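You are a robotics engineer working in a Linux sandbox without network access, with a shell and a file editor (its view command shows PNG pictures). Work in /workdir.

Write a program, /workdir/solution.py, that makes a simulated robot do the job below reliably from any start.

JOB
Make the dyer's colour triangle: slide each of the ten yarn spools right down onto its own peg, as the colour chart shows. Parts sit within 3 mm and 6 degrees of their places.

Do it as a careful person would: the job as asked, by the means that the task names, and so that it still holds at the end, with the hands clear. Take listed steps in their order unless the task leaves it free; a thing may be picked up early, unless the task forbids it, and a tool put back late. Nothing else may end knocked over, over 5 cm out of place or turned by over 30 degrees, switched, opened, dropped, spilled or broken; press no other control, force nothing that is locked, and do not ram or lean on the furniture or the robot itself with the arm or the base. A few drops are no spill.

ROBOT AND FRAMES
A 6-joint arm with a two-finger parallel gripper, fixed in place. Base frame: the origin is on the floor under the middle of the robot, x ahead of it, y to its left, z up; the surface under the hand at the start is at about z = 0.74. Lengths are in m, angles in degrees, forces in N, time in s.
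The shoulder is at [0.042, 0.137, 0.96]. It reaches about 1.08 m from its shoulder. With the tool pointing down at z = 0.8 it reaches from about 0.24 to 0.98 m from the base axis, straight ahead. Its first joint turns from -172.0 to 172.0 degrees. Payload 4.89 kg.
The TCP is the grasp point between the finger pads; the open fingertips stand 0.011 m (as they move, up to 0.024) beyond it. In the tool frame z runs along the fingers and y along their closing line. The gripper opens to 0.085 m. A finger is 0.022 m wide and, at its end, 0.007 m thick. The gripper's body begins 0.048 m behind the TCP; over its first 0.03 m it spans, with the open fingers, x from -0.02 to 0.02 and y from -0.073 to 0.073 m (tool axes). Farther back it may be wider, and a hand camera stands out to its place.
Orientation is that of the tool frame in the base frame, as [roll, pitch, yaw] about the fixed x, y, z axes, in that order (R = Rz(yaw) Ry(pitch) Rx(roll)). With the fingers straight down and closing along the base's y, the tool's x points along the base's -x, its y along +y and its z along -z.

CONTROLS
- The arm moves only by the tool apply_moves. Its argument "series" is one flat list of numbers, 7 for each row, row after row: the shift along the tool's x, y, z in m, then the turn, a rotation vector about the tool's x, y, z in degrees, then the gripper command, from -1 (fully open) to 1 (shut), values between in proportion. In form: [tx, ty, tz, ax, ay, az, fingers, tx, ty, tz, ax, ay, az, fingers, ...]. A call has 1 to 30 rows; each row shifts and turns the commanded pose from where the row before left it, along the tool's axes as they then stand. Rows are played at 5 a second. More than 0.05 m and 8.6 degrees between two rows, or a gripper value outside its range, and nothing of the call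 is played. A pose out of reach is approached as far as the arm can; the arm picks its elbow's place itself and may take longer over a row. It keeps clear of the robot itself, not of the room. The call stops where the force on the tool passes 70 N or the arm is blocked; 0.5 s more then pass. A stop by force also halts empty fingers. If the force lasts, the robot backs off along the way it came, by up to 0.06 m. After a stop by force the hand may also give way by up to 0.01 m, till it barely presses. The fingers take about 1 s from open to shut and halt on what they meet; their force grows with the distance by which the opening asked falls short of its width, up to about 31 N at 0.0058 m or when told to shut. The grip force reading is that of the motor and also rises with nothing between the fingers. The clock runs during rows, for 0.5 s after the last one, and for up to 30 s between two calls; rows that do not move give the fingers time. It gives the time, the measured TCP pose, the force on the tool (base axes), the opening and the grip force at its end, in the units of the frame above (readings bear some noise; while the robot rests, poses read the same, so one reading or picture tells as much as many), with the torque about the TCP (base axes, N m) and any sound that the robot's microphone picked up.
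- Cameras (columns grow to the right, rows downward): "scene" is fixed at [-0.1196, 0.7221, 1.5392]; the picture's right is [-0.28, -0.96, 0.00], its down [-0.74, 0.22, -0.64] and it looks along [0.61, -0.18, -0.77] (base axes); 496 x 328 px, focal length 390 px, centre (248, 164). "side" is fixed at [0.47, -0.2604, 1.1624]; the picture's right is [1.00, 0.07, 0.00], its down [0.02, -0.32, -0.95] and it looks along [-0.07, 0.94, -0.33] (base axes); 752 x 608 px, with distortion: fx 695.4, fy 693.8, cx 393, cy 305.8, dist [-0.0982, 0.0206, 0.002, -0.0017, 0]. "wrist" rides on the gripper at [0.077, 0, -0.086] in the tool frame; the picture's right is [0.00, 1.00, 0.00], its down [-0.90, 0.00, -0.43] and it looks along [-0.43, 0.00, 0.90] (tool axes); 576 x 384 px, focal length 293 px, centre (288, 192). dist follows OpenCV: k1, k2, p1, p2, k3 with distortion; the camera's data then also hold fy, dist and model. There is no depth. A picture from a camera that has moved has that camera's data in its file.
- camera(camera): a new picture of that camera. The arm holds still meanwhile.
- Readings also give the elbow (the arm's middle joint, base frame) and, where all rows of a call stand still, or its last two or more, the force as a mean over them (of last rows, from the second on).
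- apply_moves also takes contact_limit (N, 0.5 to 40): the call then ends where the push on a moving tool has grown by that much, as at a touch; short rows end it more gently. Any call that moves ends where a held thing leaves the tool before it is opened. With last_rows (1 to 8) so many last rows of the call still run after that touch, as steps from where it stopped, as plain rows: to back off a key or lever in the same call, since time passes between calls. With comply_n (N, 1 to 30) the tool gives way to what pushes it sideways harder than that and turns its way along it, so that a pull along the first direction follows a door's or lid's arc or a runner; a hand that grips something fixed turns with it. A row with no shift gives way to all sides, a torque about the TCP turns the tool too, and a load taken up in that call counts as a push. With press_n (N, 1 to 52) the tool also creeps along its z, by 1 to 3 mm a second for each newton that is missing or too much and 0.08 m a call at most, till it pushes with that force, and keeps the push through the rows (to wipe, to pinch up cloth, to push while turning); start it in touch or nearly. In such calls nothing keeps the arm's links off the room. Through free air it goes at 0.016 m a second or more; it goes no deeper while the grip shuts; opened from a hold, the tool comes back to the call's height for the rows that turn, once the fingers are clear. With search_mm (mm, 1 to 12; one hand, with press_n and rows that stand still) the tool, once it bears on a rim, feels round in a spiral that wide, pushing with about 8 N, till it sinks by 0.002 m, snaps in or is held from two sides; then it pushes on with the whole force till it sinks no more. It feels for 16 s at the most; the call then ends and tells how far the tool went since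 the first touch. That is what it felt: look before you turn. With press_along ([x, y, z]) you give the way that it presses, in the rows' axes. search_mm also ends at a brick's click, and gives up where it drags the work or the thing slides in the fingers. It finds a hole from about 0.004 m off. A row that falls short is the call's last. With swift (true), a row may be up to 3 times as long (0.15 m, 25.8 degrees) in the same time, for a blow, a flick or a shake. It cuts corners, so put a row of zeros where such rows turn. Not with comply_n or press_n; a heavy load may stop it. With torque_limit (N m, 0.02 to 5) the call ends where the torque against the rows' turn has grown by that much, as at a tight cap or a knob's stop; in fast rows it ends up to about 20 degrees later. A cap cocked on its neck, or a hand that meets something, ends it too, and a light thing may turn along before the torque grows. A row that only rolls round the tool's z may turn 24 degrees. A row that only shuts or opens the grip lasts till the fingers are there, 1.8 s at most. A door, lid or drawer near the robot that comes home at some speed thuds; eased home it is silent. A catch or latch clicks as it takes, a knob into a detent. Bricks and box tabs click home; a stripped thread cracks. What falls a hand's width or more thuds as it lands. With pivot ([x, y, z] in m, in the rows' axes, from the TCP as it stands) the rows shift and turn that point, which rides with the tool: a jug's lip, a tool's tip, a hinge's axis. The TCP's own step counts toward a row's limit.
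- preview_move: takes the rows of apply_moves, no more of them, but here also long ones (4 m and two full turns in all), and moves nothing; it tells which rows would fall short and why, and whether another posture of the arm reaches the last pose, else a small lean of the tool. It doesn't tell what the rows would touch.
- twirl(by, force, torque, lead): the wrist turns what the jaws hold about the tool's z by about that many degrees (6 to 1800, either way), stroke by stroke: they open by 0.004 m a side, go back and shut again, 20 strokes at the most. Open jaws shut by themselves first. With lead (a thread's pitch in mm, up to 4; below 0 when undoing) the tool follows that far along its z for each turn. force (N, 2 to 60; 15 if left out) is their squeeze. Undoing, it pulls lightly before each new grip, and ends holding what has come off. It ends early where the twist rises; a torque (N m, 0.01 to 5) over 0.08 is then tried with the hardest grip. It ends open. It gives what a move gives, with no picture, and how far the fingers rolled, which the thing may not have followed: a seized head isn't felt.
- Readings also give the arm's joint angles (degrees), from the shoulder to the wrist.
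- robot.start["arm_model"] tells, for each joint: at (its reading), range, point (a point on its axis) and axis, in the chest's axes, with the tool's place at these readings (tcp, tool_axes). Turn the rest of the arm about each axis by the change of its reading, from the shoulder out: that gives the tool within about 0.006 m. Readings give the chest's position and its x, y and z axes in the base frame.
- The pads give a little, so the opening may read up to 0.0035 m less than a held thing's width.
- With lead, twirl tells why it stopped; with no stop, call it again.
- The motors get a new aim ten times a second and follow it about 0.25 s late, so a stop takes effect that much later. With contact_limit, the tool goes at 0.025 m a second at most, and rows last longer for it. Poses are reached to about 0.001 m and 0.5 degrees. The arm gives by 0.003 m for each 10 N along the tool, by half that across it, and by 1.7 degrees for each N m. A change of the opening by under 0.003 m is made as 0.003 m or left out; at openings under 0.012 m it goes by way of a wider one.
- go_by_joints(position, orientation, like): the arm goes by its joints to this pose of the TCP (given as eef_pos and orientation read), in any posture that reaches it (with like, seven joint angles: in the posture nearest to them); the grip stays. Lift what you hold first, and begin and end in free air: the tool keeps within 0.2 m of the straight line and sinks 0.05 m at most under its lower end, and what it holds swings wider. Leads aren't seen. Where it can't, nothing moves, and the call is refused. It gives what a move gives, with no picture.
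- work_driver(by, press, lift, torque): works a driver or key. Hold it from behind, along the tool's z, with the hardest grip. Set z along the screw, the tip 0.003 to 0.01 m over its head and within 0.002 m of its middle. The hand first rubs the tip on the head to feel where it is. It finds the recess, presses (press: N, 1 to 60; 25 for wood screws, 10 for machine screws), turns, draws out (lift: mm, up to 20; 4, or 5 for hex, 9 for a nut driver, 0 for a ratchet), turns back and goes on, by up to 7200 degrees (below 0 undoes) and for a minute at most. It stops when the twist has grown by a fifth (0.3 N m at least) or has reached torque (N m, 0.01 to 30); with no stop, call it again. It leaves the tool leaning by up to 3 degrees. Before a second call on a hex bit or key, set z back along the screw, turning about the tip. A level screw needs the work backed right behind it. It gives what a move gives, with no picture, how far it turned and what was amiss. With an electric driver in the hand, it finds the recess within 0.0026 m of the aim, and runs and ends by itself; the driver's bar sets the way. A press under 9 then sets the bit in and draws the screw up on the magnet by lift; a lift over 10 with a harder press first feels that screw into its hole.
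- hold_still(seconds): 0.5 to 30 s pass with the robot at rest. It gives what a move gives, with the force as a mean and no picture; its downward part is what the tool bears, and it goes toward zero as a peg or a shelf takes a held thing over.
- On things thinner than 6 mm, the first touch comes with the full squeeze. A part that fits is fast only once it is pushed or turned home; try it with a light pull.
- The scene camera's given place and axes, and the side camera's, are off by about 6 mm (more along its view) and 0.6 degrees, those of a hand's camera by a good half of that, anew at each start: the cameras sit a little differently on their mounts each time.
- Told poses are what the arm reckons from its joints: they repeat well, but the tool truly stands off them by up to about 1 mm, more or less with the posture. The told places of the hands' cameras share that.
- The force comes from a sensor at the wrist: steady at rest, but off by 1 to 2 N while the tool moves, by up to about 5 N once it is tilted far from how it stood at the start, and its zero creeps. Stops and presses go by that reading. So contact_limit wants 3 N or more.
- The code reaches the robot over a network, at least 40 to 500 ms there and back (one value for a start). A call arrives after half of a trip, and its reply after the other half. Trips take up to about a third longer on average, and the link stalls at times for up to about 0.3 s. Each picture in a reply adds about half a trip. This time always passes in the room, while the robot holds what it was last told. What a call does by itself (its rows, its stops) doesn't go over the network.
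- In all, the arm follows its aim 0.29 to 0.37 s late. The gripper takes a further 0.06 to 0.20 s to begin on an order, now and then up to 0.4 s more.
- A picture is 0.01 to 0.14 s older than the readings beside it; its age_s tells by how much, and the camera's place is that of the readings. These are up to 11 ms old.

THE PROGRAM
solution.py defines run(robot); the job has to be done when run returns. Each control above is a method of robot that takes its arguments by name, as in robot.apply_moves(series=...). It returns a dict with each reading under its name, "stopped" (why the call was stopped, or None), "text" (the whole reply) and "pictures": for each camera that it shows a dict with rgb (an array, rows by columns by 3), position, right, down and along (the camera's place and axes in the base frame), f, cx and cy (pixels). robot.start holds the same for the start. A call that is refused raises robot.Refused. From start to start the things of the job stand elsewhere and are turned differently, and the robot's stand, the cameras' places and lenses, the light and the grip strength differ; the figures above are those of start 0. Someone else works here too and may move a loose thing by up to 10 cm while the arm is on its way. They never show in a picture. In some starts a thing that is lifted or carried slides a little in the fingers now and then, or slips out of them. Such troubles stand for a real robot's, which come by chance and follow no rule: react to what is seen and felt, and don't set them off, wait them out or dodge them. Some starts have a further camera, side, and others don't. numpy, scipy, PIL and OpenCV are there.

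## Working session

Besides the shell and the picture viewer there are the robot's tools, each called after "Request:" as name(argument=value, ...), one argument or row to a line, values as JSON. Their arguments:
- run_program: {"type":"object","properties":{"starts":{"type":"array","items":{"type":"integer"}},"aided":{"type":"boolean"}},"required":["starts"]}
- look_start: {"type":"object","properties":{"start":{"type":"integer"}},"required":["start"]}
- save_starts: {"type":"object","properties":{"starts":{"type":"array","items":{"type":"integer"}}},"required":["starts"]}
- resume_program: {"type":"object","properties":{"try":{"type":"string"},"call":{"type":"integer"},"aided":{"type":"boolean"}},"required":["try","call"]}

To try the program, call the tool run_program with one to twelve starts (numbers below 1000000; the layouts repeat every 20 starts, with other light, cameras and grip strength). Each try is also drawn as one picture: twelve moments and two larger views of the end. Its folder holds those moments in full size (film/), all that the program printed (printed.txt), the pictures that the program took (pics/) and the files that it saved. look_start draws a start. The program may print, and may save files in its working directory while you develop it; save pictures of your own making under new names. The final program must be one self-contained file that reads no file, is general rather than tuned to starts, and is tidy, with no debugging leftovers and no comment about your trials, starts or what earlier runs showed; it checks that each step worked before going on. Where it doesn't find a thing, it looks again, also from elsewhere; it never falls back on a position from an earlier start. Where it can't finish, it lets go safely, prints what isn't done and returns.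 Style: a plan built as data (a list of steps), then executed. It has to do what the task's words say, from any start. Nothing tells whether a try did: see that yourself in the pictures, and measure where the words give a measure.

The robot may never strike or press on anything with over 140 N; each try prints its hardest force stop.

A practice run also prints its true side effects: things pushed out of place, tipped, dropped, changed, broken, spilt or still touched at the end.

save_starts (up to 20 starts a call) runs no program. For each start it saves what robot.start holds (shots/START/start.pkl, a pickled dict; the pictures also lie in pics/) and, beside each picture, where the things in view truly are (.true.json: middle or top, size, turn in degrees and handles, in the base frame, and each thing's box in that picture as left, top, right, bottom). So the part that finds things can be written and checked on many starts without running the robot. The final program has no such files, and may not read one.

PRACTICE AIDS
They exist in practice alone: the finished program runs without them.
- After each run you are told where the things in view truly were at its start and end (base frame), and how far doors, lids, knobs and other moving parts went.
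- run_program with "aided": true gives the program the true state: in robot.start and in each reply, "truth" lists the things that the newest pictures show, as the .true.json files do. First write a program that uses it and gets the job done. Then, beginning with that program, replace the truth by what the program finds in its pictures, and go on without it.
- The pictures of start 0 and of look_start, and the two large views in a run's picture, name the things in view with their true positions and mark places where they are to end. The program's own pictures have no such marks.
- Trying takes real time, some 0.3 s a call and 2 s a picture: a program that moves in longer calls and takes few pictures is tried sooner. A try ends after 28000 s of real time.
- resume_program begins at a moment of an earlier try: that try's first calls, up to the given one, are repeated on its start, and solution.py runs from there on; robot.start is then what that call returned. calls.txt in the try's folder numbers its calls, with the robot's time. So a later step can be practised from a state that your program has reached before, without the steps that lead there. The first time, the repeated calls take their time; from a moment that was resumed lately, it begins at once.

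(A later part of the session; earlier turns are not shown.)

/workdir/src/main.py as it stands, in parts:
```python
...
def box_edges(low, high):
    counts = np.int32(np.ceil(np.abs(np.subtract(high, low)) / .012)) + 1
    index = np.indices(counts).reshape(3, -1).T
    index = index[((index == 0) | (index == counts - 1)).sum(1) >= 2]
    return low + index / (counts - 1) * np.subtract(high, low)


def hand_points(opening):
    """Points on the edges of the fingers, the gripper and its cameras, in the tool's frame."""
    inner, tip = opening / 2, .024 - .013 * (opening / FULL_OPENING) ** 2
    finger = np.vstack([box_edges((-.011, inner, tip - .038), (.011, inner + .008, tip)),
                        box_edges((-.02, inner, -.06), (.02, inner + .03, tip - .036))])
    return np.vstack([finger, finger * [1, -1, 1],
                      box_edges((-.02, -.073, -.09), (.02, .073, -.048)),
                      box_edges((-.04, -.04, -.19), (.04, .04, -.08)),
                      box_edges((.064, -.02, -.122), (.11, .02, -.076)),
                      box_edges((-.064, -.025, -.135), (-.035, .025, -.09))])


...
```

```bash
        foot = peg_foot(self.world.board, colour) + UP * height + level(heading) * ahead
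        return posed(self.held.foot, foot, heading, tilt_to_stand(self.held))

    def thread(self, colour):
        """Slides the held spool down its peg; False if it has to be taken afresh."""
        world = self.world
        for attempt in range(5):
            if abs(tilt_to_stand(self.held)) > 22:
                return False
            headings = self.headings(peg_foot(world.board, colour))
            rooms = {heading: world.room(self.over_peg(colour, heading, 0), OPENING) for heading in headings}
            headings = sorted((heading for heading in headings if rooms[heading] > 0), key=lambda h: -min(rooms[h], .005))
            if not headings:
                return False
            heading = self.travel(self.over_peg(colour, heading, .062, .02) for heading in headings).heading
            view = self.look()
            world.note_cores(view, colour)
            measured = self.measure_held(view)
            if not self.track_board(view):
                self.survey()
                continue
            if not measured or abs(tilt_to_stand(self.held)) > 22:
                return False
            self.go(self.over_peg(colour, heading, .062), self.over_peg(colour, heading, PEG_HEIGHT + .008))
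            for _ in range(3):
                view, planned = self.look(), self.arm.aim
                if not (self.measure_held(view) and self.track_board(view)):
                    break
                wanted = self.over_peg(colour, heading, PEG_HEIGHT + .008)
                if np.linalg.norm(wanted.position - planned.position) < .002:
                    if self.slide_down(colour, heading, attempt > 0):
                        return True
                    break
                self.go(wanted)
            self.go(self.arm.aim.raised(max(.005, world.board.z + .062 - self.arm.pose.carry(self.held).foot[2])))
        return False

    def slide_down(self, colour, heading, feel):
        """Lowers the spool from just over its peg until it stands on the board."""
        def height():
            self.check_grip()
            return self.arm.pose.carry(self.held).foot[2] - self.world.board.z
        self.arm.go(self.over_peg(colour, heading, PEG_HEIGHT + .005), self.over_peg(colour, heading, -.005), contact_limit=6)
        if feel and height() > PEG_HEIGHT - .006:
            self.arm.feel_in()
        if .003 < height() < PEG_HEIGHT - .006:
            self.arm.go(self.arm.aim.raised(-height() - .004), contact_limit=12)
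        return height() < .003

    # ---- the steps of the plan

    def place(self, colour):
        """Brings one spool onto its peg."""
        for _ in range(5):
            for other, spool in list(self.world.spools.items()):
                off_peg = np.linalg.norm((spool.centre - peg_foot(self.world.board, colour))[:2])
                if other != colour and off_peg < .048 and (found := self.approach(other)):
                    self.take(other, *found)
                    self.set_down()
            found = self.approach(colour)
            if not found:
                return
            self.take(colour, *found)
            if self.thread(colour):
                self.let_go()
                if colour in self.world.note_cores(self.look()) and self.world.seated(colour):
                    return
            else:
                self.set_down()
        raise Trouble(f"the {colour} spool does not go onto its peg")

    def inspect(self):
        """The colours that two slanting pictures do not both show right down on their pegs."""
        self.survey()
        good = dict.fromkeys(COLOURS, 0)
        for turn in (-40, 40, 0):
            view = self.look_at(self.world.board.origin, .3, 22, turn)
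            self.track_board(view)
            for colour in self.world.note_cores(view):
                good[colour] += self.world.seated(colour)
            if min(good.values()) >= 2:
                break
        return [colour for colour in COLOURS if good[colour] < 2]

    def recover(self):
        """After trouble: frees the hand and takes a fresh look."""
        if self.holding:
            self.set_down()
        self.arm.opening = OPENING
        if self.world.board:
            self.survey()

    def withdraw(self):
        if self.holding:
            self.arm.go(self.arm.aim.raised(-.3), contact_limit=4)
            self.holding = self.held = None
            self.arm.set_fingers(OPENING)
        self.arm.go(self.arm.aim.raised(max(0, TABLE_Z + .3 - self.arm.aim.position[2])))


def attempt(dyer, action, arguments, tries=4):
    """Runs one step, with a fresh look after each trouble: (whether it worked, its result)."""
    for count in range(tries):
        try:
            if count:
                dyer.recover()
            return True, getattr(dyer, action)(*arguments)
        except (Trouble, dyer.robot.Refused) as trouble:
            print(f"{' '.join((action, *arguments))}: {trouble}")
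    return False, None


def placing_steps(world, colours):
    """Upright spools first, and of these the ones for the far pegs first; then a last look."""
    def rank(colour):
        upright = colour in world.spools and world.spools[colour].axis[2] > .99
        return not upright, -np.linalg.norm(peg_foot(world.board, colour)[:2])
    return [("place", colour) for colour in sorted(colours, key=rank)] + [("inspect",)]


def run(robot):
    dyer = Dyer(robot)
    plan = [("find_board",), ("survey",)]
    undone, rounds = list(COLOURS), 3
    while plan:
        action, *arguments = plan.pop(0)
        worked, result = attempt(dyer, action, arguments)
        if action == "inspect" and worked:
            undone = result
        if action == "find_board" and not worked:
            break
        if not plan and undone and rounds and dyer.world.mat:
            plan, rounds = placing_steps(dyer.world, undone), rounds - 1
    dyer.withdraw()
    print(f"Not done: {', '.join(undone)} not seen on their pegs." if undone else "All ten spools sit on their pegs.")
E
python3 - <<'E'
s=open('/workdir/src/p0.py').read()
s=s.replace('from functools import cached_property\n','from functools import cached_property\nfrom itertools import islice\n')
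s=s.replace('CHART_WIDTH, CHART_DEPTH,','RINGED, RING_RADIUS = ("yellow", "red", "blue"), 0.018      # rings printed round the corner pegs\nCHART_WIDTH, CHART_DEPTH,',1)
s=s.replace('''    score, mat = best(.003, best(.006, range(0, 180, 4))[1].yaw + np.arange(-3, 3.1, .75))
    return mat if score > .45 else None''','''    return best(.003, best(.006, range(0, 180, 4))[1].yaw + np.arange(-3, 3.1, .75))[1]''')
a=s.index('def chart_corners'); b=s.index('def outside')
s=s[:a]+s[b:]
s=s.replace('CHART_WIDTH, CHART_DEPTH, CHART_HEIGHT, CHART_LEAN = 0.42, 0.20, 0.268','CHART_WIDTH, CHART_HEIGHT, CHART_LEAN = 0.42, 0.268')
open('/workdir/src/main.py','w').write(s+open('/workdir/src/p1.py').read())
E
rm src/p1.py; mv src/p0.py tmp/p0_old.py
cat > src/debug.py <<'E'


# ======== development logging (not part of the final program)
import pickle as _pk, traceback as _tb
_LOG, _TXT = [], []
_print = print
def _say(*a): _TXT.append(f"[{len(_LOG)}] " + " ".join(str(x) for x in a))
def print(*a): _say("PRINT", *a); _print(f"[{len(_LOG)}]", *a)
def _mm(v): return np.round(np.asarray(v, float) * 1000, 1).tolist()
class _Rec:
    def __init__(s, r): s.r, s.start, s.Refused = r, r.start, r.Refused; s.truth = {}; s.note(r.start)
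    def note(s, rep):
        for t in rep.get("truth") or []: s.truth[t["name"].split()[0]] = t
    def __getattr__(s, name):
        def call(**kw):
            rep = getattr(s.r, name)(**kw)
            _LOG.append((name, kw, {k: (v if k != "pictures" else {c: {a: b for a, b in p.items() if a != "rgb"} for c, p in v.items()}) for k, v in rep.items()}))
            s.note(rep)
            if rep.get("stopped") and "as much as was asked" not in rep["stopped"]: _say("STOP", rep["stopped"], rep.get("eef_pos"), rep.get("grip_width"))
            if name == "preview_move" and "short" in rep["text"]: _say("preview", rep["text"][:160])
            if name == "apply_moves" and any(w in rep["text"] for w in ("sound", "thud", "heard", "microphone")): _say("SOUND", rep["text"].splitlines()[-1], rep.get("sound"))
            return rep
        return call
def _wrap(owner, name, show):
    f = getattr(owner, name) if owner else globals()[name]
    def g(*a, **k):
        r = f(*a, **k)
        try: _say(name, show(r, *a, **k))
        except Exception as e: _say(name, "logerr", repr(e))
        return r
    setattr(owner, name, g) if owner else globals().__setitem__(name, g)
def _sp(s): return None if s is None else (_mm(s.centre), np.round(s.axis, 2).tolist())
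def _tr(d, c):
    t = d.robot.truth.get(c); return t and (t["centre"], t["tilt"], t["yaw"])
def _held(h): return _mm(h.centre), round(tilt_to_stand(h), 1)
def _trheld(d):
    t = d.robot.truth.get(d.holding); return t and (_mm((np.array(t["centre"]) - d.arm.pose.position) @ d.arm.pose.axes), t["tilt"])
_wrap(None, "fit_trim", lambda r, *a: (len(a[0]), _mm(r[0][:3]), np.degrees(r[0][3:]).round(2).tolist(), _mm(r[1].origin), round(r[1].yaw, 2), _mm(r[2])))
_wrap(None, "fit_board", lambda r, *a: (_mm(r[0].origin), round(r[0].yaw, 2), round(float(r[1]), 2)))
_wrap(None, "fit_gripped", lambda r, *a: (_held(r[0]), bool(r[1])))
_wrap(None, "fit_outlines", lambda r, *a: (len(a[0]), _sp(r[0]), round(float(r[1]), 2)))
_wrap(None, "crossing", lambda r, *a: (_mm(r[0]), _mm(r[1])))
_wrap(None, "find_chart", lambda r, *a: (round(r[0], 1), _mm(r[1].origin), r[1].yaw))
_wrap(None, "find_mat", lambda r, *a: (_mm(r.origin), r.yaw))
_wrap(Dyer, "survey", lambda r, d: sorted(set(COLOURS) - set(d.world.spools)))
_wrap(Dyer, "approach", lambda r, d, c: (c, r and (_sp(r[0]), round(wrap(r[1].heading - bearing(r[1].position))), round(r[1].tilt)), "true", _tr(d, c)))
_wrap(Dyer, "take", lambda r, d, c, *a: (c, _held(d.held), d.arm.reading["grip_width"], d.arm.reading["clock"]))
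_wrap(Dyer, "measure_held", lambda r, d, v: (bool(r), _held(d.held), "true", _trheld(d)))
_wrap(Dyer, "slide_down", lambda r, d, c, *a: (c, bool(r), "foot", _mm(d.arm.pose.carry(d.held).foot - peg_foot(d.world.board, c)), d.arm.reading["force"], "BAD" * (not r)))
_wrap(Dyer, "set_down", lambda r, d: (_mm(d.arm.aim.position), round(d.arm.aim.tilt)))
_wrap(Dyer, "inspect", lambda r, d: (r, {c[:3]: _mm(np.linalg.norm(s.foot - peg_foot(d.world.board, c))) for c, s in d.world.spools.items()}))
_run = run
def run(robot):
    try: _run(_Rec(robot))
    except Exception: _say(_tb.format_exc()); raise
    finally:
        _pk.dump((_LOG, {k: v for k, v in robot.start.items() if k != "pictures"}), open("log.pkl", "wb")); open("log.txt", "w").write("\n".join(_TXT).replace("np.float64", "") + "\n")
E
cat > build.sh <<'E'
#!/bin/bash
cd /workdir
if [ "$1" = final ]; then cp src/main.py solution.py; else cat src/main.py src/debug.py $1 > solution.py; fi
python3 -c "import solution" && wc -l solution.py
E
chmod +x build.sh; ./build.sh
cat > tmp/hand.py <<'E'
import sys,json; sys.path.insert(0,'src')
from main import *
out=[]
for f,pos,h,w in (('runs/003_start2/pics/035_side',[.6229,.0069,.8663],.5,.034),('shots/8/pics/000_side',[0.2028, 0.4901, 1.0971],0,.085),('shots/0/pics/000_side',[0.5363, 0.1993, 1.0581],0,.085)):
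    j=json.load(open(f+'.json')); im=cv2.resize(cv2.imread(f+'.png'),None,fx=2,fy=2); P=Pose(np.array(pos),h)
    R=np.array([j['right'],j['down'],j['along']]); K=np.array([[j['f'],0,j['cx']],[0,j['fy'],j['cy']],[0,0,1]])
    pr=lambda X: cv2.projectPoints((X-j['position'])@R.T,np.zeros(3),np.zeros(3),K,np.array(j['dist'],float))[0][:,0]*2
    uv=pr(P.to_base(hand_points(w)))
    for u,v in uv: cv2.circle(im,(int(u),int(v)),1,(0,255,0),-1)
    for u,v in pr(wrist_points(P)): cv2.circle(im,(int(u),int(v)),6,(0,0,255),-1)
    c=int(uv[:,0].mean()); out.append(im[0:620,c-250:c+270])
cv2.imwrite('tmp/a.png',np.hstack(out)); print(Pose(np.zeros(3),0,15).axes.round(2), len(hand_points(.05)))
E
python3 tmp/hand.py
```

```text
1357 solution.py
[[-0.97  0.   -0.26]
 [ 0.    1.    0.  ]
 [ 0.26  0.   -0.97]] 388
```

View /workdir/tmp/a.png

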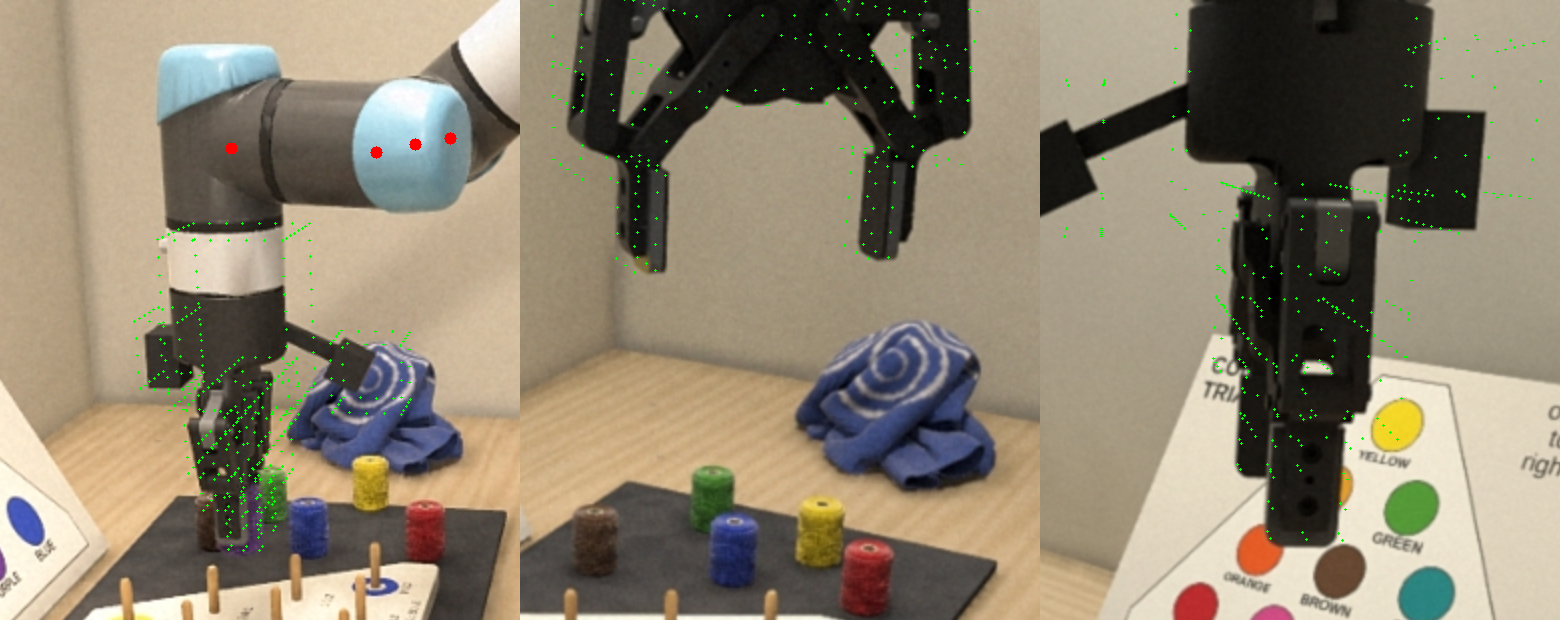

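```bash
cd /workdir; python3 - <<'E'
s=open('src/main.py').read()
s=s.replace('''                        box_edges((-.02, inner, -.06), (.02, inner + .03, tip - .036))])''','''                        box_edges((-.007, inner, tip - .038), (.007, inner + .014, tip - .008)),
                        box_edges((-.018, inner, -.06), (.018, inner + .03, tip - .04))])''')
s=s.replace("box_edges((.064, -.02, -.122), (.11, .02, -.076))","box_edges((.066, -.02, -.118), (.106, .02, -.078))")
s=s.replace("box_edges((-.064, -.025, -.135), (-.035, .025, -.09))","box_edges((-.062, -.025, -.118), (-.033, .025, -.079))")
open('src/main.py','w').write(s)
E
./build.sh
```

```text
1358 solution.py
```

Request:
run_program(
  starts=[0,3],
  aided=true,
)

```text
start 0: the program ran to its end; ended at 2810 s after 3244 calls; force stops 0; side effects: none; picture: runs/007_start0/film.png
truly, at the start (base frame, m): triangle peg board middle [0.501, 0.593, 0.776], turned -45.0 degrees; yellow yarn spool middle [0.665, 0.346, 0.772], turned -3.0 degrees; gold yarn spool middle [0.231, 0.764, 0.772], turned 96.0 degrees; green yarn spool middle [0.703, 0.475, 0.772], turned 65.0 degrees; orange yarn spool middle [0.388, 0.859, 0.772], turned -85.0 degrees; brown yarn spool middle [0.686, 0.537, 0.772], turned 108.0 degrees; teal yarn spool middle [0.352, 0.713, 0.772], turned 133.0 degrees; red yarn spool middle [0.577, 0.383, 0.772], turned 123.0 degrees; pink yarn spool middle [0.336, 0.831, 0.772], turned -114.0 degrees; purple yarn spool middle [0.279, 0.668, 0.772], turned 135.0 degrees; blue yarn spool middle [0.626, 0.449, 0.772], turned -149.0 degrees
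truly, at the end (base frame, m): triangle peg board middle [0.502, 0.593, 0.776], turned -45.0 degrees; yellow yarn spool middle [0.563, 0.654, 0.79], turned 12.0 degrees; gold yarn spool middle [0.501, 0.638, 0.79], turned 88.0 degrees; green yarn spool middle [0.547, 0.592, 0.79], turned 79.0 degrees; orange yarn spool middle [0.388, 0.859, 0.772], turned -85.0 degrees; brown yarn spool middle [0.485, 0.576, 0.79], turned 121.0 degrees; teal yarn spool middle [0.53, 0.531, 0.79], turned 115.0 degrees; red yarn spool middle [0.378, 0.604, 0.79], turned 127.0 degrees; pink yarn spool middle [0.423, 0.559, 0.79], turned -128.0 degrees; purple yarn spool middle [0.468, 0.514, 0.79], turned 116.0 degrees; blue yarn spool middle [0.606, 0.44, 0.772], turned 180.0 degrees; black work board middle [0.499, 0.591, 0.744], turned -45.0 degrees; standing colour chart middle [0.689, 0.782, 0.873], turned -45.0 degrees
[31] place yellow: the fingers missed the yellow spool
[73] place gold: the gold spool left the fingers
[157] place orange: no clear way there
[180] place orange: no clear way there
[203] place orange: no clear way there
[226] place orange: no clear way there
[298] place red: the red spool left the fingers
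[576] place blue: the blue spool does not go onto its peg
[799] place blue: the blue spool does not go onto its peg
[1022] place blue: the blue spool does not go onto its peg
[1245] place blue: the blue spool does not go onto its peg
[1280] place orange: no clear way there
[1303] place orange: no clear way there
[1326] place orange: no clear way there
[1349] place orange: no clear way there
[1569] place blue: the blue spool does not go onto its peg
[1792] place blue: the blue spool does not go onto its peg
[2015] place blue: the blue spool does not go onto its peg
[2238] place blue: the blue spool does not go onto its peg
[2273] place orange: no clear way there
[2296] place orange: no clear way there
[2319] place orange: no clear way there
[2342] place orange: no clear way there
[2562] place blue: the blue spool does not go onto its peg
[2785] place blue: the blue spool does not go onto its peg
[3008] place blue: the blue spool does not go onto its peg
[3231] place blue: the blue spool does not go onto its peg
[3244] Not done: yellow, orange, blue not seen on their pegs.

start 3: the program ran to its end; ended at 2823 s after 2766 calls; force stops 0; side effects: none; picture: runs/007_start3/film.png
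truly, at the start (base frame, m): triangle peg board middle [0.624, 0.015, 0.776], turned -90.0 degrees; yellow yarn spool middle [0.566, -0.255, 0.772], turned 64.0 degrees; gold yarn spool middle [0.541, 0.394, 0.756], turned 179.0 degrees; green yarn spool middle [0.692, -0.264, 0.772], turned 38.0 degrees; orange yarn spool middle [0.715, 0.222, 0.772], turned -143.0 degrees; brown yarn spool middle [0.712, -0.194, 0.772], turned 42.0 degrees; teal yarn spool middle [0.597, 0.214, 0.772], turned -19.0 degrees; red yarn spool middle [0.52, -0.195, 0.772], turned -85.0 degrees; pink yarn spool middle [0.64, 0.3, 0.772], turned -51.0 degrees; purple yarn spool middle [0.52, 0.225, 0.772], turned 90.0 degrees; blue yarn spool middle [0.605, -0.173, 0.772], turned -158.0 degrees; black work board middle [0.62, 0.015, 0.744], turned -90.0 degrees; standing colour chart middle [0.89, 0.015, 0.873], turned -90.0 degrees
truly, at the end (base frame, m): triangle peg board middle [0.623, 0.015, 0.776], turned -90.0 degrees; yellow yarn spool middle [0.709, 0.015, 0.79], turned 89.0 degrees; gold yarn spool middle [0.654, 0.047, 0.79], turned 131.0 degrees; green yarn spool middle [0.654, -0.017, 0.79], turned 58.0 degrees; orange yarn spool middle [0.599, 0.079, 0.79], turned -152.0 degrees; brown yarn spool middle [0.599, 0.015, 0.79], turned 58.0 degrees; teal yarn spool middle [0.599, -0.049, 0.79], turned -43.0 degrees; red yarn spool middle [0.544, 0.11, 0.79], turned -54.0 degrees; pink yarn spool middle [0.544, 0.047, 0.79], turned -71.0 degrees; purple yarn spool middle [0.588, -0.165, 0.772], turned 20.0 degrees; blue yarn spool middle [0.543, -0.081, 0.79], turned -151.0 degrees; black work board middle [0.62, 0.015, 0.744], turned -90.0 degrees; standing colour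 chart middle [0.89, 0.015, 0.873], turned -90.0 degrees
[439] place purple: the purple spool does not go onto its peg
[662] place purple: the purple spool does not go onto its peg
[676] place purple: the fingers missed the purple spool
[899] place purple: the purple spool does not go onto its peg
[1180] place purple: the purple spool does not go onto its peg
[1403] place purple: the purple spool does not go onto its peg
[1626] place purple: the purple spool does not go onto its peg
[1849] place purple: the purple spool does not go onto its peg
[2084] place purple: the purple spool does not go onto its peg
[2307] place purple: the purple spool does not go onto its peg
[2530] place purple: the purple spool does not go onto its peg
[2753] place purple: the purple spool does not go onto its peg
[2766] Not done: yellow, purple not seen on their pegs.
```

```bash
cd /workdir; df -h /workdir | tail -1; cut -c1-200 runs/007_start0/log.txt | head -125
```

```text
/dev/vda        252G  2.2G   79G   3% /
[3] fit_board ([485.9, 572.8, 768.8], (315.1), 0.93)
[6] fit_board ([482.3, 574.4, 769.4], (315.15), 0.97)
[7] preview would fall short: row 4 (row 4: joint 3 at its end (1 is at the shoulder); short by 0.005 m and 4.0 degrees; no clear posture reaches the last pose from here; i
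[10] fit_board ([486.4, 574.6, 769.2], (315.11), 0.98)
[11] preview would fall short: row 1 (row 1: joint 3 at its end (1 is at the shoulder); short by 0.019 m and 0.0 degrees; another posture of the arm reaches the last pose)
[14] fit_board ([486.5, 576.7, 769.5], (315.03), 0.98)
[17] fit_board ([485.2, 572.7, 768.3], (315.11), 0.98)
[17] fit_trim (5, [1.2, -1.2, 2.7], [-0.16, 0.16, 0.22], [484.6, 575.6, 766.4], (314.93), 0.3)
[20] fit_board ([484.4, 575.5, 766.4], (314.96), 0.91)
[20] find_mat ([501.4, 589.5, 748.4], (135.25))
[20] find_chart (9.0, [619.4, 710.5, 739.4], 316)
[20] survey []
[26] crossing ([666.8, 347.1, 791.6], 0.2)
[26] approach ('yellow', (([665.6, 346.5, 771.4], [0.0, 0.0, 1.0]), 0, 0), 'true', ([0.665, 0.346, 0.772], 0, -3.0))
[31] PRINT place yellow: the fingers missed the yellow spool
[34] fit_board ([484.9, 575.6, 766.4], (314.95), 0.91)
[34] find_chart (8.1, [619.9, 710.6, 739.4], 316)
[34] survey []
[40] crossing ([625.4, 384.5, 794.3], 0.0)
[40] approach ('yellow', (([625.4, 384.5, 771.4], [0.0, 0.0, 1.0]), 0, 0), 'true', ([0.625, 0.384, 0.772], 0, -7.0))
[43] take ('yellow', ([0.1, -0.0, 11.9], 0.1), 0.0324, 55.6)
[46] fit_gripped (([-2.9, -1.1, 15.7], -3.7), True)
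[46] measure_held (True, ([-2.9, -1.1, 15.7], -3.7), 'true', ([0.7, -0.5, 10.8], 0))
[46] fit_board ([484.2, 575.8, 765.8], (314.94), 0.87)
[48] fit_gripped (([-3.6, -0.6, 16.8], -3.2), True)
[48] measure_held (True, ([-3.6, -0.6, 16.8], -3.2), 'true', ([1.0, -0.3, 12.1], 4))
[48] fit_board ([484.2, 575.8, 765.8], (314.94), 0.99)
[49] slide_down ('yellow', False, 'foot', [-0.5, -0.6, 31.4], [0.3, 0.1, 1.6], 'BAD')
[53] fit_gripped (([-1.2, -0.6, 14.9], -4.9), True)
[53] measure_held (True, ([-1.2, -0.6, 14.9], -4.9), 'true', ([0.7, -0.3, 11.1], 3))
[53] fit_board ([484.1, 575.7, 765.9], (314.96), 0.92)
[55] fit_gripped (([-3.7, -1.0, 16.8], -3.2), True)
[55] measure_held (True, ([-3.7, -1.0, 16.8], -3.2), 'true', ([0.6, -0.0, 11.4], 5))
[55] fit_board ([484.5, 575.5, 766.0], (314.93), 0.99)
[57] fit_gripped (([-3.8, -0.9, 17.0], -3.4), True)
[57] measure_held (True, ([-3.8, -0.9, 17.0], -3.4), 'true', ([0.8, -0.3, 11.6], 3))
[57] fit_board ([484.3, 575.5, 766.0], (314.98), 0.99)
[59] STOP stopped in row 5: it sank and bears again, or is held from two sides; the commanded pose is now the measured one [0.5626, 0.6542, 0.8016] 0.0324
[59] slide_down ('yellow', True, 'foot', [2.9, 2.5, -4.2], [0.9, -0.1, 2.9], '')
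[68] crossing ([231.0, 763.6, 794.7], 0.1)
[68] approach ('gold', (([231.2, 763.9, 771.0], [0.0, 0.0, 1.0]), 0, 0), 'true', ([0.231, 0.764, 0.772], 0, 96.0))
[71] take ('gold', ([-0.3, 0.0, 12.5], -0.1), 0.0339, 92.0)
[73] STOP stopped in row 4: the held thing left the tool; the commanded pose is now the measured one [0.3068, 0.7338, 0.8621] 0.0
[73] PRINT place gold: the gold spool left the fingers
[76] fit_board ([485.3, 575.4, 766.0], (314.89), 0.91)
[76] find_chart (8.1, [620.3, 710.4, 739.0], 316)
[76] survey []
[82] crossing ([231.5, 763.2, 797.8], 0.2)
[88] fit_outlines (3, ([232.2, 764.7, 768.2], [-0.01, -0.0, 1.0]), 0.93)
[91] approach ('gold', (([232.2, 764.7, 768.2], [-0.01, -0.0, 1.0]), 0, 0), 'true', ([0.231, 0.765, 0.772], 0, 109.0))
[94] take ('gold', ([-0.2, -0.0, 11.5], 0.3), 0.0324, 119.9)
[97] fit_gripped (([3.5, -0.3, 3.3], 7.1), False)
[97] fit_outlines (1, ([515.9, 654.4, 849.3], [-0.0, -0.0, 1.0]), 0.93)
[97] fit_gripped (([-4.0, -0.6, 12.1], -3.2), True)
[97] measure_held (True, ([-4.0, -0.6, 12.1], -3.2), 'true', ([0.4, -0.6, 6.6], 1))
[97] fit_board ([484.7, 575.5, 766.1], (314.9), 0.98)
[99] fit_gripped (([-4.0, -0.4, 12.7], -3.1), True)
[99] measure_held (True, ([-4.0, -0.4, 12.7], -3.1), 'true', ([0.5, -0.1, 8.2], 3))
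[99] fit_board ([484.7, 575.6, 766.1], (314.91), 0.99)
[100] slide_down ('gold', False, 'foot', [-0.1, -0.5, 32.0], [0.3, 0.0, 1.4], 'BAD')
[104] fit_gripped (([-3.7, -0.5, 12.9], -3.0), True)
[104] measure_held (True, ([-3.7, -0.5, 12.9], -3.0), 'true', ([0.8, -0.0, 7.8], 3))
[104] fit_board ([484.6, 575.5, 765.9], (314.88), 0.98)
[106] fit_gripped (([-3.7, -0.2, 12.5], -3.1), True)
[106] measure_held (True, ([-3.7, -0.2, 12.5], -3.1), 'true', ([0.3, 0.1, 8.1], 3))
[106] fit_board ([484.6, 575.5, 766.1], (314.91), 0.98)
[108] STOP stopped in row 5: it sank and bears again, or is held from two sides; the commanded pose is now the measured one [0.5009, 0.6373, 0.7981] 0.0324
[108] slide_down ('gold', True, 'foot', [1.9, 2.5, -3.4], [0.6, 0.5, 2.8], '')
[117] crossing ([703.5, 475.3, 794.0], 0.0)
[117] approach ('green', (([703.5, 475.3, 771.1], [0.0, 0.0, 1.0]), 0, 0), 'true', ([0.703, 0.475, 0.772], 0, 65.0))
[120] take ('green', ([0.1, -0.0, 11.6], -0.0), 0.0331, 154.2)
[123] fit_gripped (([-3.4, -0.5, 14.9], -2.7), True)
[123] measure_held (True, ([-3.4, -0.5, 14.9], -2.7), 'true', ([0.9, 0.0, 10.6], 0))
[123] fit_board ([484.8, 575.3, 766.1], (314.84), 0.98)
[125] fit_gripped (([-3.4, -0.4, 15.4], -2.9), True)
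[125] measure_held (True, ([-3.4, -0.4, 15.4], -2.9), 'true', ([0.9, -0.1, 10.8], 3))
[125] fit_board ([484.7, 575.4, 766.1], (314.84), 0.98)
[126] slide_down ('green', False, 'foot', [-0.0, 0.1, 31.9], [-0.8, -0.5, 1.8], 'BAD')
[130] fit_gripped (([-3.8, -0.7, 15.5], -2.6), True)
[130] measure_held (True, ([-3.8, -0.7, 15.5], -2.6), 'true', ([0.5, 0.1, 10.9], 3))
[130] fit_board ([485.0, 575.5, 766.1], (314.84), 0.97)
[132] fit_gripped (([-3.2, -0.8, 15.2], -2.8), True)
[132] measure_held (True, ([-3.2, -0.8, 15.2], -2.8), 'true', ([0.4, -0.2, 10.3], 3))
[132] fit_board ([484.9, 575.3, 766.1], (314.8), 0.97)
[134] STOP stopped in row 5: it sank and bears again, or is held from two sides; the commanded pose is now the measured one [0.546, 0.5921, 0.801] 0.0331
[134] slide_down ('green', True, 'foot', [1.8, 2.1, -3.2], [-0.4, -0.1, 2.4], '')
[138] preview would fall short: row 2 (row 2: joint 3 at its end (1 is at the shoulder); short by 0.052 m and 3.0 degrees; no clear posture reaches the last pose from here; i
[139] preview would fall short: row 2 (row 2: joint 3 at its end (1 is at the shoulder); short by 0.046 m and 1.0 degrees; no clear posture reaches the last pose from here; i
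[140] preview would fall short: row 2 (row 2: joint 3 at its end (1 is at the shoulder); short by 0.049 m and 7.0 degrees; no clear posture reaches the last pose from here; i
[141] preview would fall short: row 2 (row 2: joint 3 at its end (1 is at the shoulder); short by 0.033 m and 4.0 degrees; no clear posture reaches the last pose from here; i
[142] preview would fall short: row 2 (row 2: joint 3 at its end (1 is at the shoulder); short by 0.038 m and 9.0 degrees; no clear posture reaches the last pose from here; i
[143] preview would fall short: row 2 (row 2: joint 3 at its end (1 is at the shoulder); short by 0.052 m and 3.0 degrees; no clear posture reaches the last pose from here; i
[144] preview would fall short: row 2 (row 2: joint 3 at its end (1 is at the shoulder); short by 0.05 m and 1.0 degrees; no clear posture reaches the last pose from here; it
[145] preview would fall short: row 2 (row 2: joint 3 at its end (1 is at the shoulder); short by 0.051 m and 7.0 degrees; no clear posture reaches the last pose from here; i
[146] preview would fall short: row 2 (row 2: joint 3 at its end (1 is at the shoulder); short by 0.046 m and 6.0 degrees; no clear posture reaches the last pose from here; i
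[147] preview would fall short: row 2 (row 2: joint 3 at its end (1 is at the shoulder); short by 0.046 m and 11.0 degrees; no clear posture reaches the last pose from here; 
[148] preview would fall short: row 2 (row 2: joint 3 at its end (1 is at the shoulder); short by 0.066 m and 3.0 degrees; no clear posture reaches the last pose from here; i
[149] preview would fall short: row 2 (row 2: joint 3 at its end (1 is at the shoulder); short by 0.068 m and 2.0 degrees; no clear posture reaches the last pose from here; i
[150] preview would fall short: row 2 (row 2: joint 3 at its end (1 is at the shoulder); short by 0.066 m and 9.0 degrees; no clear posture reaches the last pose from here; i
[151] preview would fall short: row 2 (row 2: joint 3 at its end (1 is at the shoulder); short by 0.076 m and 8.0 degrees; no clear posture reaches the last pose from here; i
[152] preview would fall short: row 2 (row 2: joint 3 at its end (1 is at the shoulder); short by 0.071 m and 16.0 degrees; no clear posture reaches the last pose from here; 
[153] preview would fall short: row 2, 3 (row 2: joint 3 at its end (1 is at the shoulder); short by 0.056 m and 3.0 degrees; no clear posture reaches the last pose from here
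[154] preview would fall short: row 2, 3 (row 2: joint 3 at its end (1 is at the shoulder); short by 0.049 m and 1.0 degrees; no clear posture reaches the last pose from here
[155] preview would fall short: row 2, 3 (row 2: joint 3 at its end (1 is at the shoulder); short by 0.053 m and 7.0 degrees; no clear posture reaches the last pose from here
[156] preview would fall short: row 2, 3 (row 2: joint 3 at its end (1 is at the shoulder); short by 0.03 m and 4.0 degrees; no clear posture reaches the last pose from here;
[157] preview would fall short: row 2, 3 (row 2: joint 3 at its end (1 is at the shoulder); short by 0.036 m and 8.0 degrees; no clear posture reaches the last pose from here
[157] PRINT place orange: no clear way there
[160] fit_board ([484.9, 575.0, 766.0], (314.8), 0.9)
[160] find_chart (8.1, [619.9, 710.0, 739.0], 316)
[160] survey []
[161] preview would fall short: row 2 (row 2: joint 3 at its end (1 is at the shoulder); short by 0.066 m and 3.0 degrees; no clear posture reaches the last pose from here; i
[162] preview would fall short: row 2 (row 2: joint 3 at its end (1 is at the shoulder); short by 0.063 m and 2.0 degrees; no clear posture reaches the last pose from here; i
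[163] preview would fall short: row 2 (row 2: joint 3 at its end (1 is at the shoulder); short by 0.066 m and 7.0 degrees; no clear posture reaches the last pose from here; i
[164] preview would fall short: row 2 (row 2: joint 3 at its end (1 is at the shoulder); short by 0.043 m and 4.0 degrees; no clear posture reaches the last pose from here; i
[165] preview would fall short: row 2 (row 2: joint 3 at its end (1 is at the shoulder); short by 0.051 m and 9.0 degrees; no clear posture reaches the last pose from here; i
[166] preview would fall short: row 2 (row 2: joint 3 at its end (1 is at the shoulder); short by 0.07 m and 3.0 degrees; no clear posture reaches the last pose from here; it
[167] preview would fall short: row 2 (row 2: joint 3 at its end (1 is at the shoulder); short by 0.068 m and 3.0 degrees; no clear posture reaches the last pose from here; i
[168] preview would fall short: row 2 (row 2: joint 3 at its end (1 is at the shoulder); short by 0.068 m and 8.0 degrees; no clear posture reaches the last pose from here; i
[169] preview would fall short: row 2 (row 2: joint 3 at its end (1 is at the shoulder); short by 0.06 m and 7.0 degrees; no clear posture reaches the last pose from here; it
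[170] preview would fall short: row 2 (row 2: joint 3 at its end (1 is at the shoulder); short by 0.063 m and 13.0 degrees; no clear posture reaches the last pose from here; 
[171] preview would fall short: row 2 (row 2: joint 3 at its end (1 is at the shoulder); short by 0.081 m and 4.0 degrees; no clear posture reaches the last pose from here; i
[172] preview would fall short: row 2 (row 2: joint 3 at its end (1 is at the shoulder); short by 0.085 m and 4.0 degrees; no clear posture reaches the last pose from here; i
[173] preview would fall short: row 2 (row 2: joint 3 at its end (1 is at the shoulder); short by 0.083 m and 12.0 degrees; no clear posture reaches the last pose from here; 
[174] preview would fall short: row 2 (row 2: joint 3 at its end (1 is at the shoulder); short by 0.093 m and 12.0 degrees; no clear posture reaches the last pose from here; 
[175] preview would fall short: row 2 (row 2: joint 3 at its end (1 is at the shoulder); short by 0.089 m and 20.0 degrees; no clear posture reaches the last pose from here; 
```

```bash
cd /workdir; grep -v -e preview -e fit_board runs/007_start0/log.txt | awk -F'[][]' '$2>280 && $2<450' | grep -v fit_gripped| cut -c1-170 | head -48; echo; grep -v -e fit_gripped -e fit_board runs/007_start3/log.txt | awk -F'[][]' '$2>170 && $2<330' | cut -c1-170 | grep -e purple -e False -e outlines| head -14; grep -h inspect runs/007*/log.txt | cut -c1-250; grep -h -e "left the tool" -e SOUND runs/007*/log.txt | cut -c1-150 | head
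```

```text
[284] crossing ([577.5, 383.0, 795.2], 0.1)
[284] approach ('red', (([578.0, 383.3, 771.1], [0.0, 0.0, 1.0]), 0, 0), 'true', ([0.577, 0.383, 0.772], 0, 123.0))
[287] take ('red', ([0.0, -0.0, 10.9], -0.2), 0.0339, 279.0)
[290] measure_held (True, ([-3.0, -0.5, 14.3], -2.7), 'true', ([1.0, 0.6, 10.0], 1))
[292] measure_held (True, ([-2.9, -0.7, 14.3], -2.8), 'true', ([1.3, -0.4, 10.2], 2))
[293] slide_down ('red', False, 'foot', [1.4, 0.0, 32.2], [-0.1, 0.2, 1.6], 'BAD')
[297] measure_held (True, ([-2.9, -0.7, 14.6], -2.6), 'true', ([0.4, 0.1, 10.3], 2))
[298] STOP stopped in row 2: the held thing left the tool; the commanded pose is now the measured one [0.3759, 0.6013, 0.8475] 0.0
[298] PRINT place red: the red spool left the fingers
[301] find_chart (8.1, [620.6, 710.1, 739.4], 316)
[301] survey []
[304] approach ('red', None, 'true', ([0.377, 0.604, 0.79], 0, 127.0))
[310] crossing ([336.2, 830.4, 795.3], 0.1)
[310] approach ('pink', (([336.4, 830.8, 771.4], [0.0, 0.0, 1.0]), 0, 0), 'true', ([0.336, 0.831, 0.772], 0, -114.0))
[313] take ('pink', ([-0.3, -0.0, 11.5], -0.0), 0.0324, 310.0)
[316] measure_held (True, ([-4.0, -0.4, 15.6], -2.3), 'true', ([0.2, -0.3, 10.9], 0))
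[318] measure_held (True, ([-3.9, -0.7, 15.9], -2.1), 'true', ([0.5, -0.1, 11.3], 2))
[319] slide_down ('pink', False, 'foot', [0.0, 0.6, 31.5], [0.2, -0.1, 1.8], 'BAD')
[323] measure_held (True, ([-4.3, -0.7, 15.4], -2.0), 'true', ([0.1, -0.0, 11.3], 2))
[325] measure_held (True, ([-3.4, -0.8, 15.6], -1.7), 'true', ([0.3, -0.4, 11.8], 2))
[327] STOP stopped in row 5: it sank and bears again, or is held from two sides; the commanded pose is now the measured one [0.422, 0.559, 0.8014] 0.0324
[327] slide_down ('pink', True, 'foot', [1.1, 2.4, -3.4], [0.7, 0.0, 2.2], '')
[336] crossing ([279.4, 667.1, 797.0], 0.0)
[336] approach ('purple', (([280.0, 668.4, 771.2], [0.0, 0.0, 1.0]), 0, 0), 'true', ([0.279, 0.668, 0.772], 0, 135.0))
[339] take ('purple', ([0.2, 0.0, 11.8], -0.1), 0.0328, 340.9)
[342] measure_held (True, ([-2.9, -0.8, 15.1], -1.9), 'true', ([0.9, -0.3, 11.4], 0))
[344] measure_held (True, ([-2.8, -1.0, 15.3], -1.9), 'true', ([0.9, -0.5, 11.0], 1))
[345] slide_down ('purple', False, 'foot', [-0.1, -0.8, 32.7], [1.0, 0.2, 2.6], 'BAD')
[349] measure_held (True, ([-3.0, -0.5, 15.2], -2.0), 'true', ([0.5, 0.4, 11.5], 2))
[351] measure_held (True, ([-3.0, -0.7, 15.1], -1.8), 'true', ([1.0, -0.0, 10.6], 2))
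[353] STOP stopped in row 5: it sank and bears again, or is held from two sides; the commanded pose is now the measured one [0.468, 0.514, 0.8013] 0.0328
[353] slide_down ('purple', True, 'foot', [2.0, 2.4, -2.7], [0.7, 0.1, 1.9], '')
[362] crossing ([626.0, 448.7, 795.5], 0.0)
[362] approach logerr KeyError('tilt')
[365] take ('blue', ([-0.1, -0.0, 11.7], -0.0), 0.0328, 374.5)
[368] measure_held (True, ([-2.1, -0.8, 13.8], -0.7), 'true', ([0.9, -0.3, 11.0], 0))
[370] measure_held (True, ([-2.5, -0.5, 14.4], -1.1), 'true', ([0.8, 0.3, 11.1], 1))
[374] measure_held (True, ([-2.2, -0.6, 13.9], -0.7), 'true', ([0.5, -0.4, 10.7], 1))
[376] measure_held (True, ([-2.1, -0.7, 13.6], -0.8), 'true', ([0.5, -0.7, 10.6], 1))
[380] measure_held (True, ([-2.3, -0.7, 13.6], -0.7), 'true', ([0.8, -0.2, 11.0], 1))
[383] find_chart (2.4, [430.6, 510.4, 739.1], 320)
[383] survey ['blue']
[386] measure_held (True, ([-2.6, -0.4, 14.5], -0.9), 'true', ([0.8, 0.2, 11.0], 0))
[388] measure_held (True, ([-2.4, 0.0, 13.6], -1.0), 'true', ([0.6, -0.4, 10.8], 1))
[392] measure_held (True, ([-2.4, -0.3, 13.6], -0.7), 'true', ([0.4, 0.6, 10.8], 1))
[394] measure_held (True, ([-2.0, -0.6, 13.7], -0.9), 'true', ([1.3, -0.3, 10.5], 1))
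[400] set_down ([605.9, 440.7, 845.8], -1)
[406] crossing ([606.3, 440.7, 794.3], 0.0)

[208] slide_down ('pink', False, 'foot', [0.2, 0.2, 32.2], [-0.3, 0.3, 1.5], 'BAD')
[225] approach ('purple', (([520.0, 225.8, 771.2], [0.0, 0.0, 1.0]), 0, 0), 'true', ([0.52, 0.225, 0.772], 0, 90.0))
[228] take ('purple', ([0.4, -0.0, 11.9], -0.1), 0.0331, 312.3)
[269] approach ('purple', (([587.7, -163.8, 771.1], [0.0, 0.0, 1.0]), 0, 0), 'true', ([0.588, -0.165, 0.772], 0, 51.0))
[272] take ('purple', ([-0.2, -0.0, 11.9], 0.1), 0.0331, 354.7)
[313] approach ('purple', (([588.5, -164.3, 771.1], [0.0, 0.0, 1.0]), 0, 0), 'true', ([0.588, -0.165, 0.772], 0, 52.0))
[316] take ('purple', ([0.4, -0.0, 12.6], 0.2), 0.0328, 397.3)
[1257] inspect (['yellow', 'orange', 'blue'], {'ora': 245.1, 'yel': 0.5, 'gol': 0.6, 'gre': 0.4, 'bro': 0.4, 'tea': 0.4, 'red': 0.2, 'pin': 0.4, 'pur': 0.5, 'blu': 99.1})
[2250] inspect (['yellow', 'orange', 'blue'], {'ora': 244.9, 'yel': 0.5, 'gol': 0.6, 'gre': 0.5, 'bro': 0.4, 'tea': 0.4, 'red': 0.2, 'pin': 0.4, 'pur': 0.5, 'blu': 99.2})
[3243] inspect (['yellow', 'orange', 'blue'], {'ora': 245.2, 'yel': 0.5, 'gol': 0.6, 'gre': 0.4, 'bro': 0.4, 'tea': 0.4, 'red': 0.3, 'pin': 0.4, 'pur': 0.5, 'blu': 98.9})
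[957] inspect (['yellow', 'purple'], {'yel': 0.5, 'gre': 0.8, 'ora': 0.8, 'tea': 0.7, 'bro': 0.7, 'red': 0.7, 'blu': 0.5, 'pin': 0.7, 'pur': 157.0, 'gol': 0.8})
[1861] inspect (['yellow', 'purple'], {'yel': 0.3, 'gre': 0.7, 'ora': 0.8, 'tea': 0.7, 'bro': 0.7, 'red': 0.7, 'blu': 0.5, 'pin': 0.7, 'gol': 0.7, 'pur': 156.0})
[2765] inspect (['yellow', 'purple'], {'yel': 0.3, 'gre': 0.6, 'ora': 0.8, 'tea': 0.8, 'bro': 0.7, 'red': 0.8, 'blu': 0.4, 'pin': 0.6, 'gol': 0.6, 'pur': 156.4})
[73] STOP stopped in row 4: the held thing left the tool; the commanded pose is now the measured one [0.3068, 0.7338, 0.8621] 0.0
[298] STOP stopped in row 2: the held thing left the tool; the commanded pose is now the measured one [0.3759, 0.6013, 0.8475] 0.0
```

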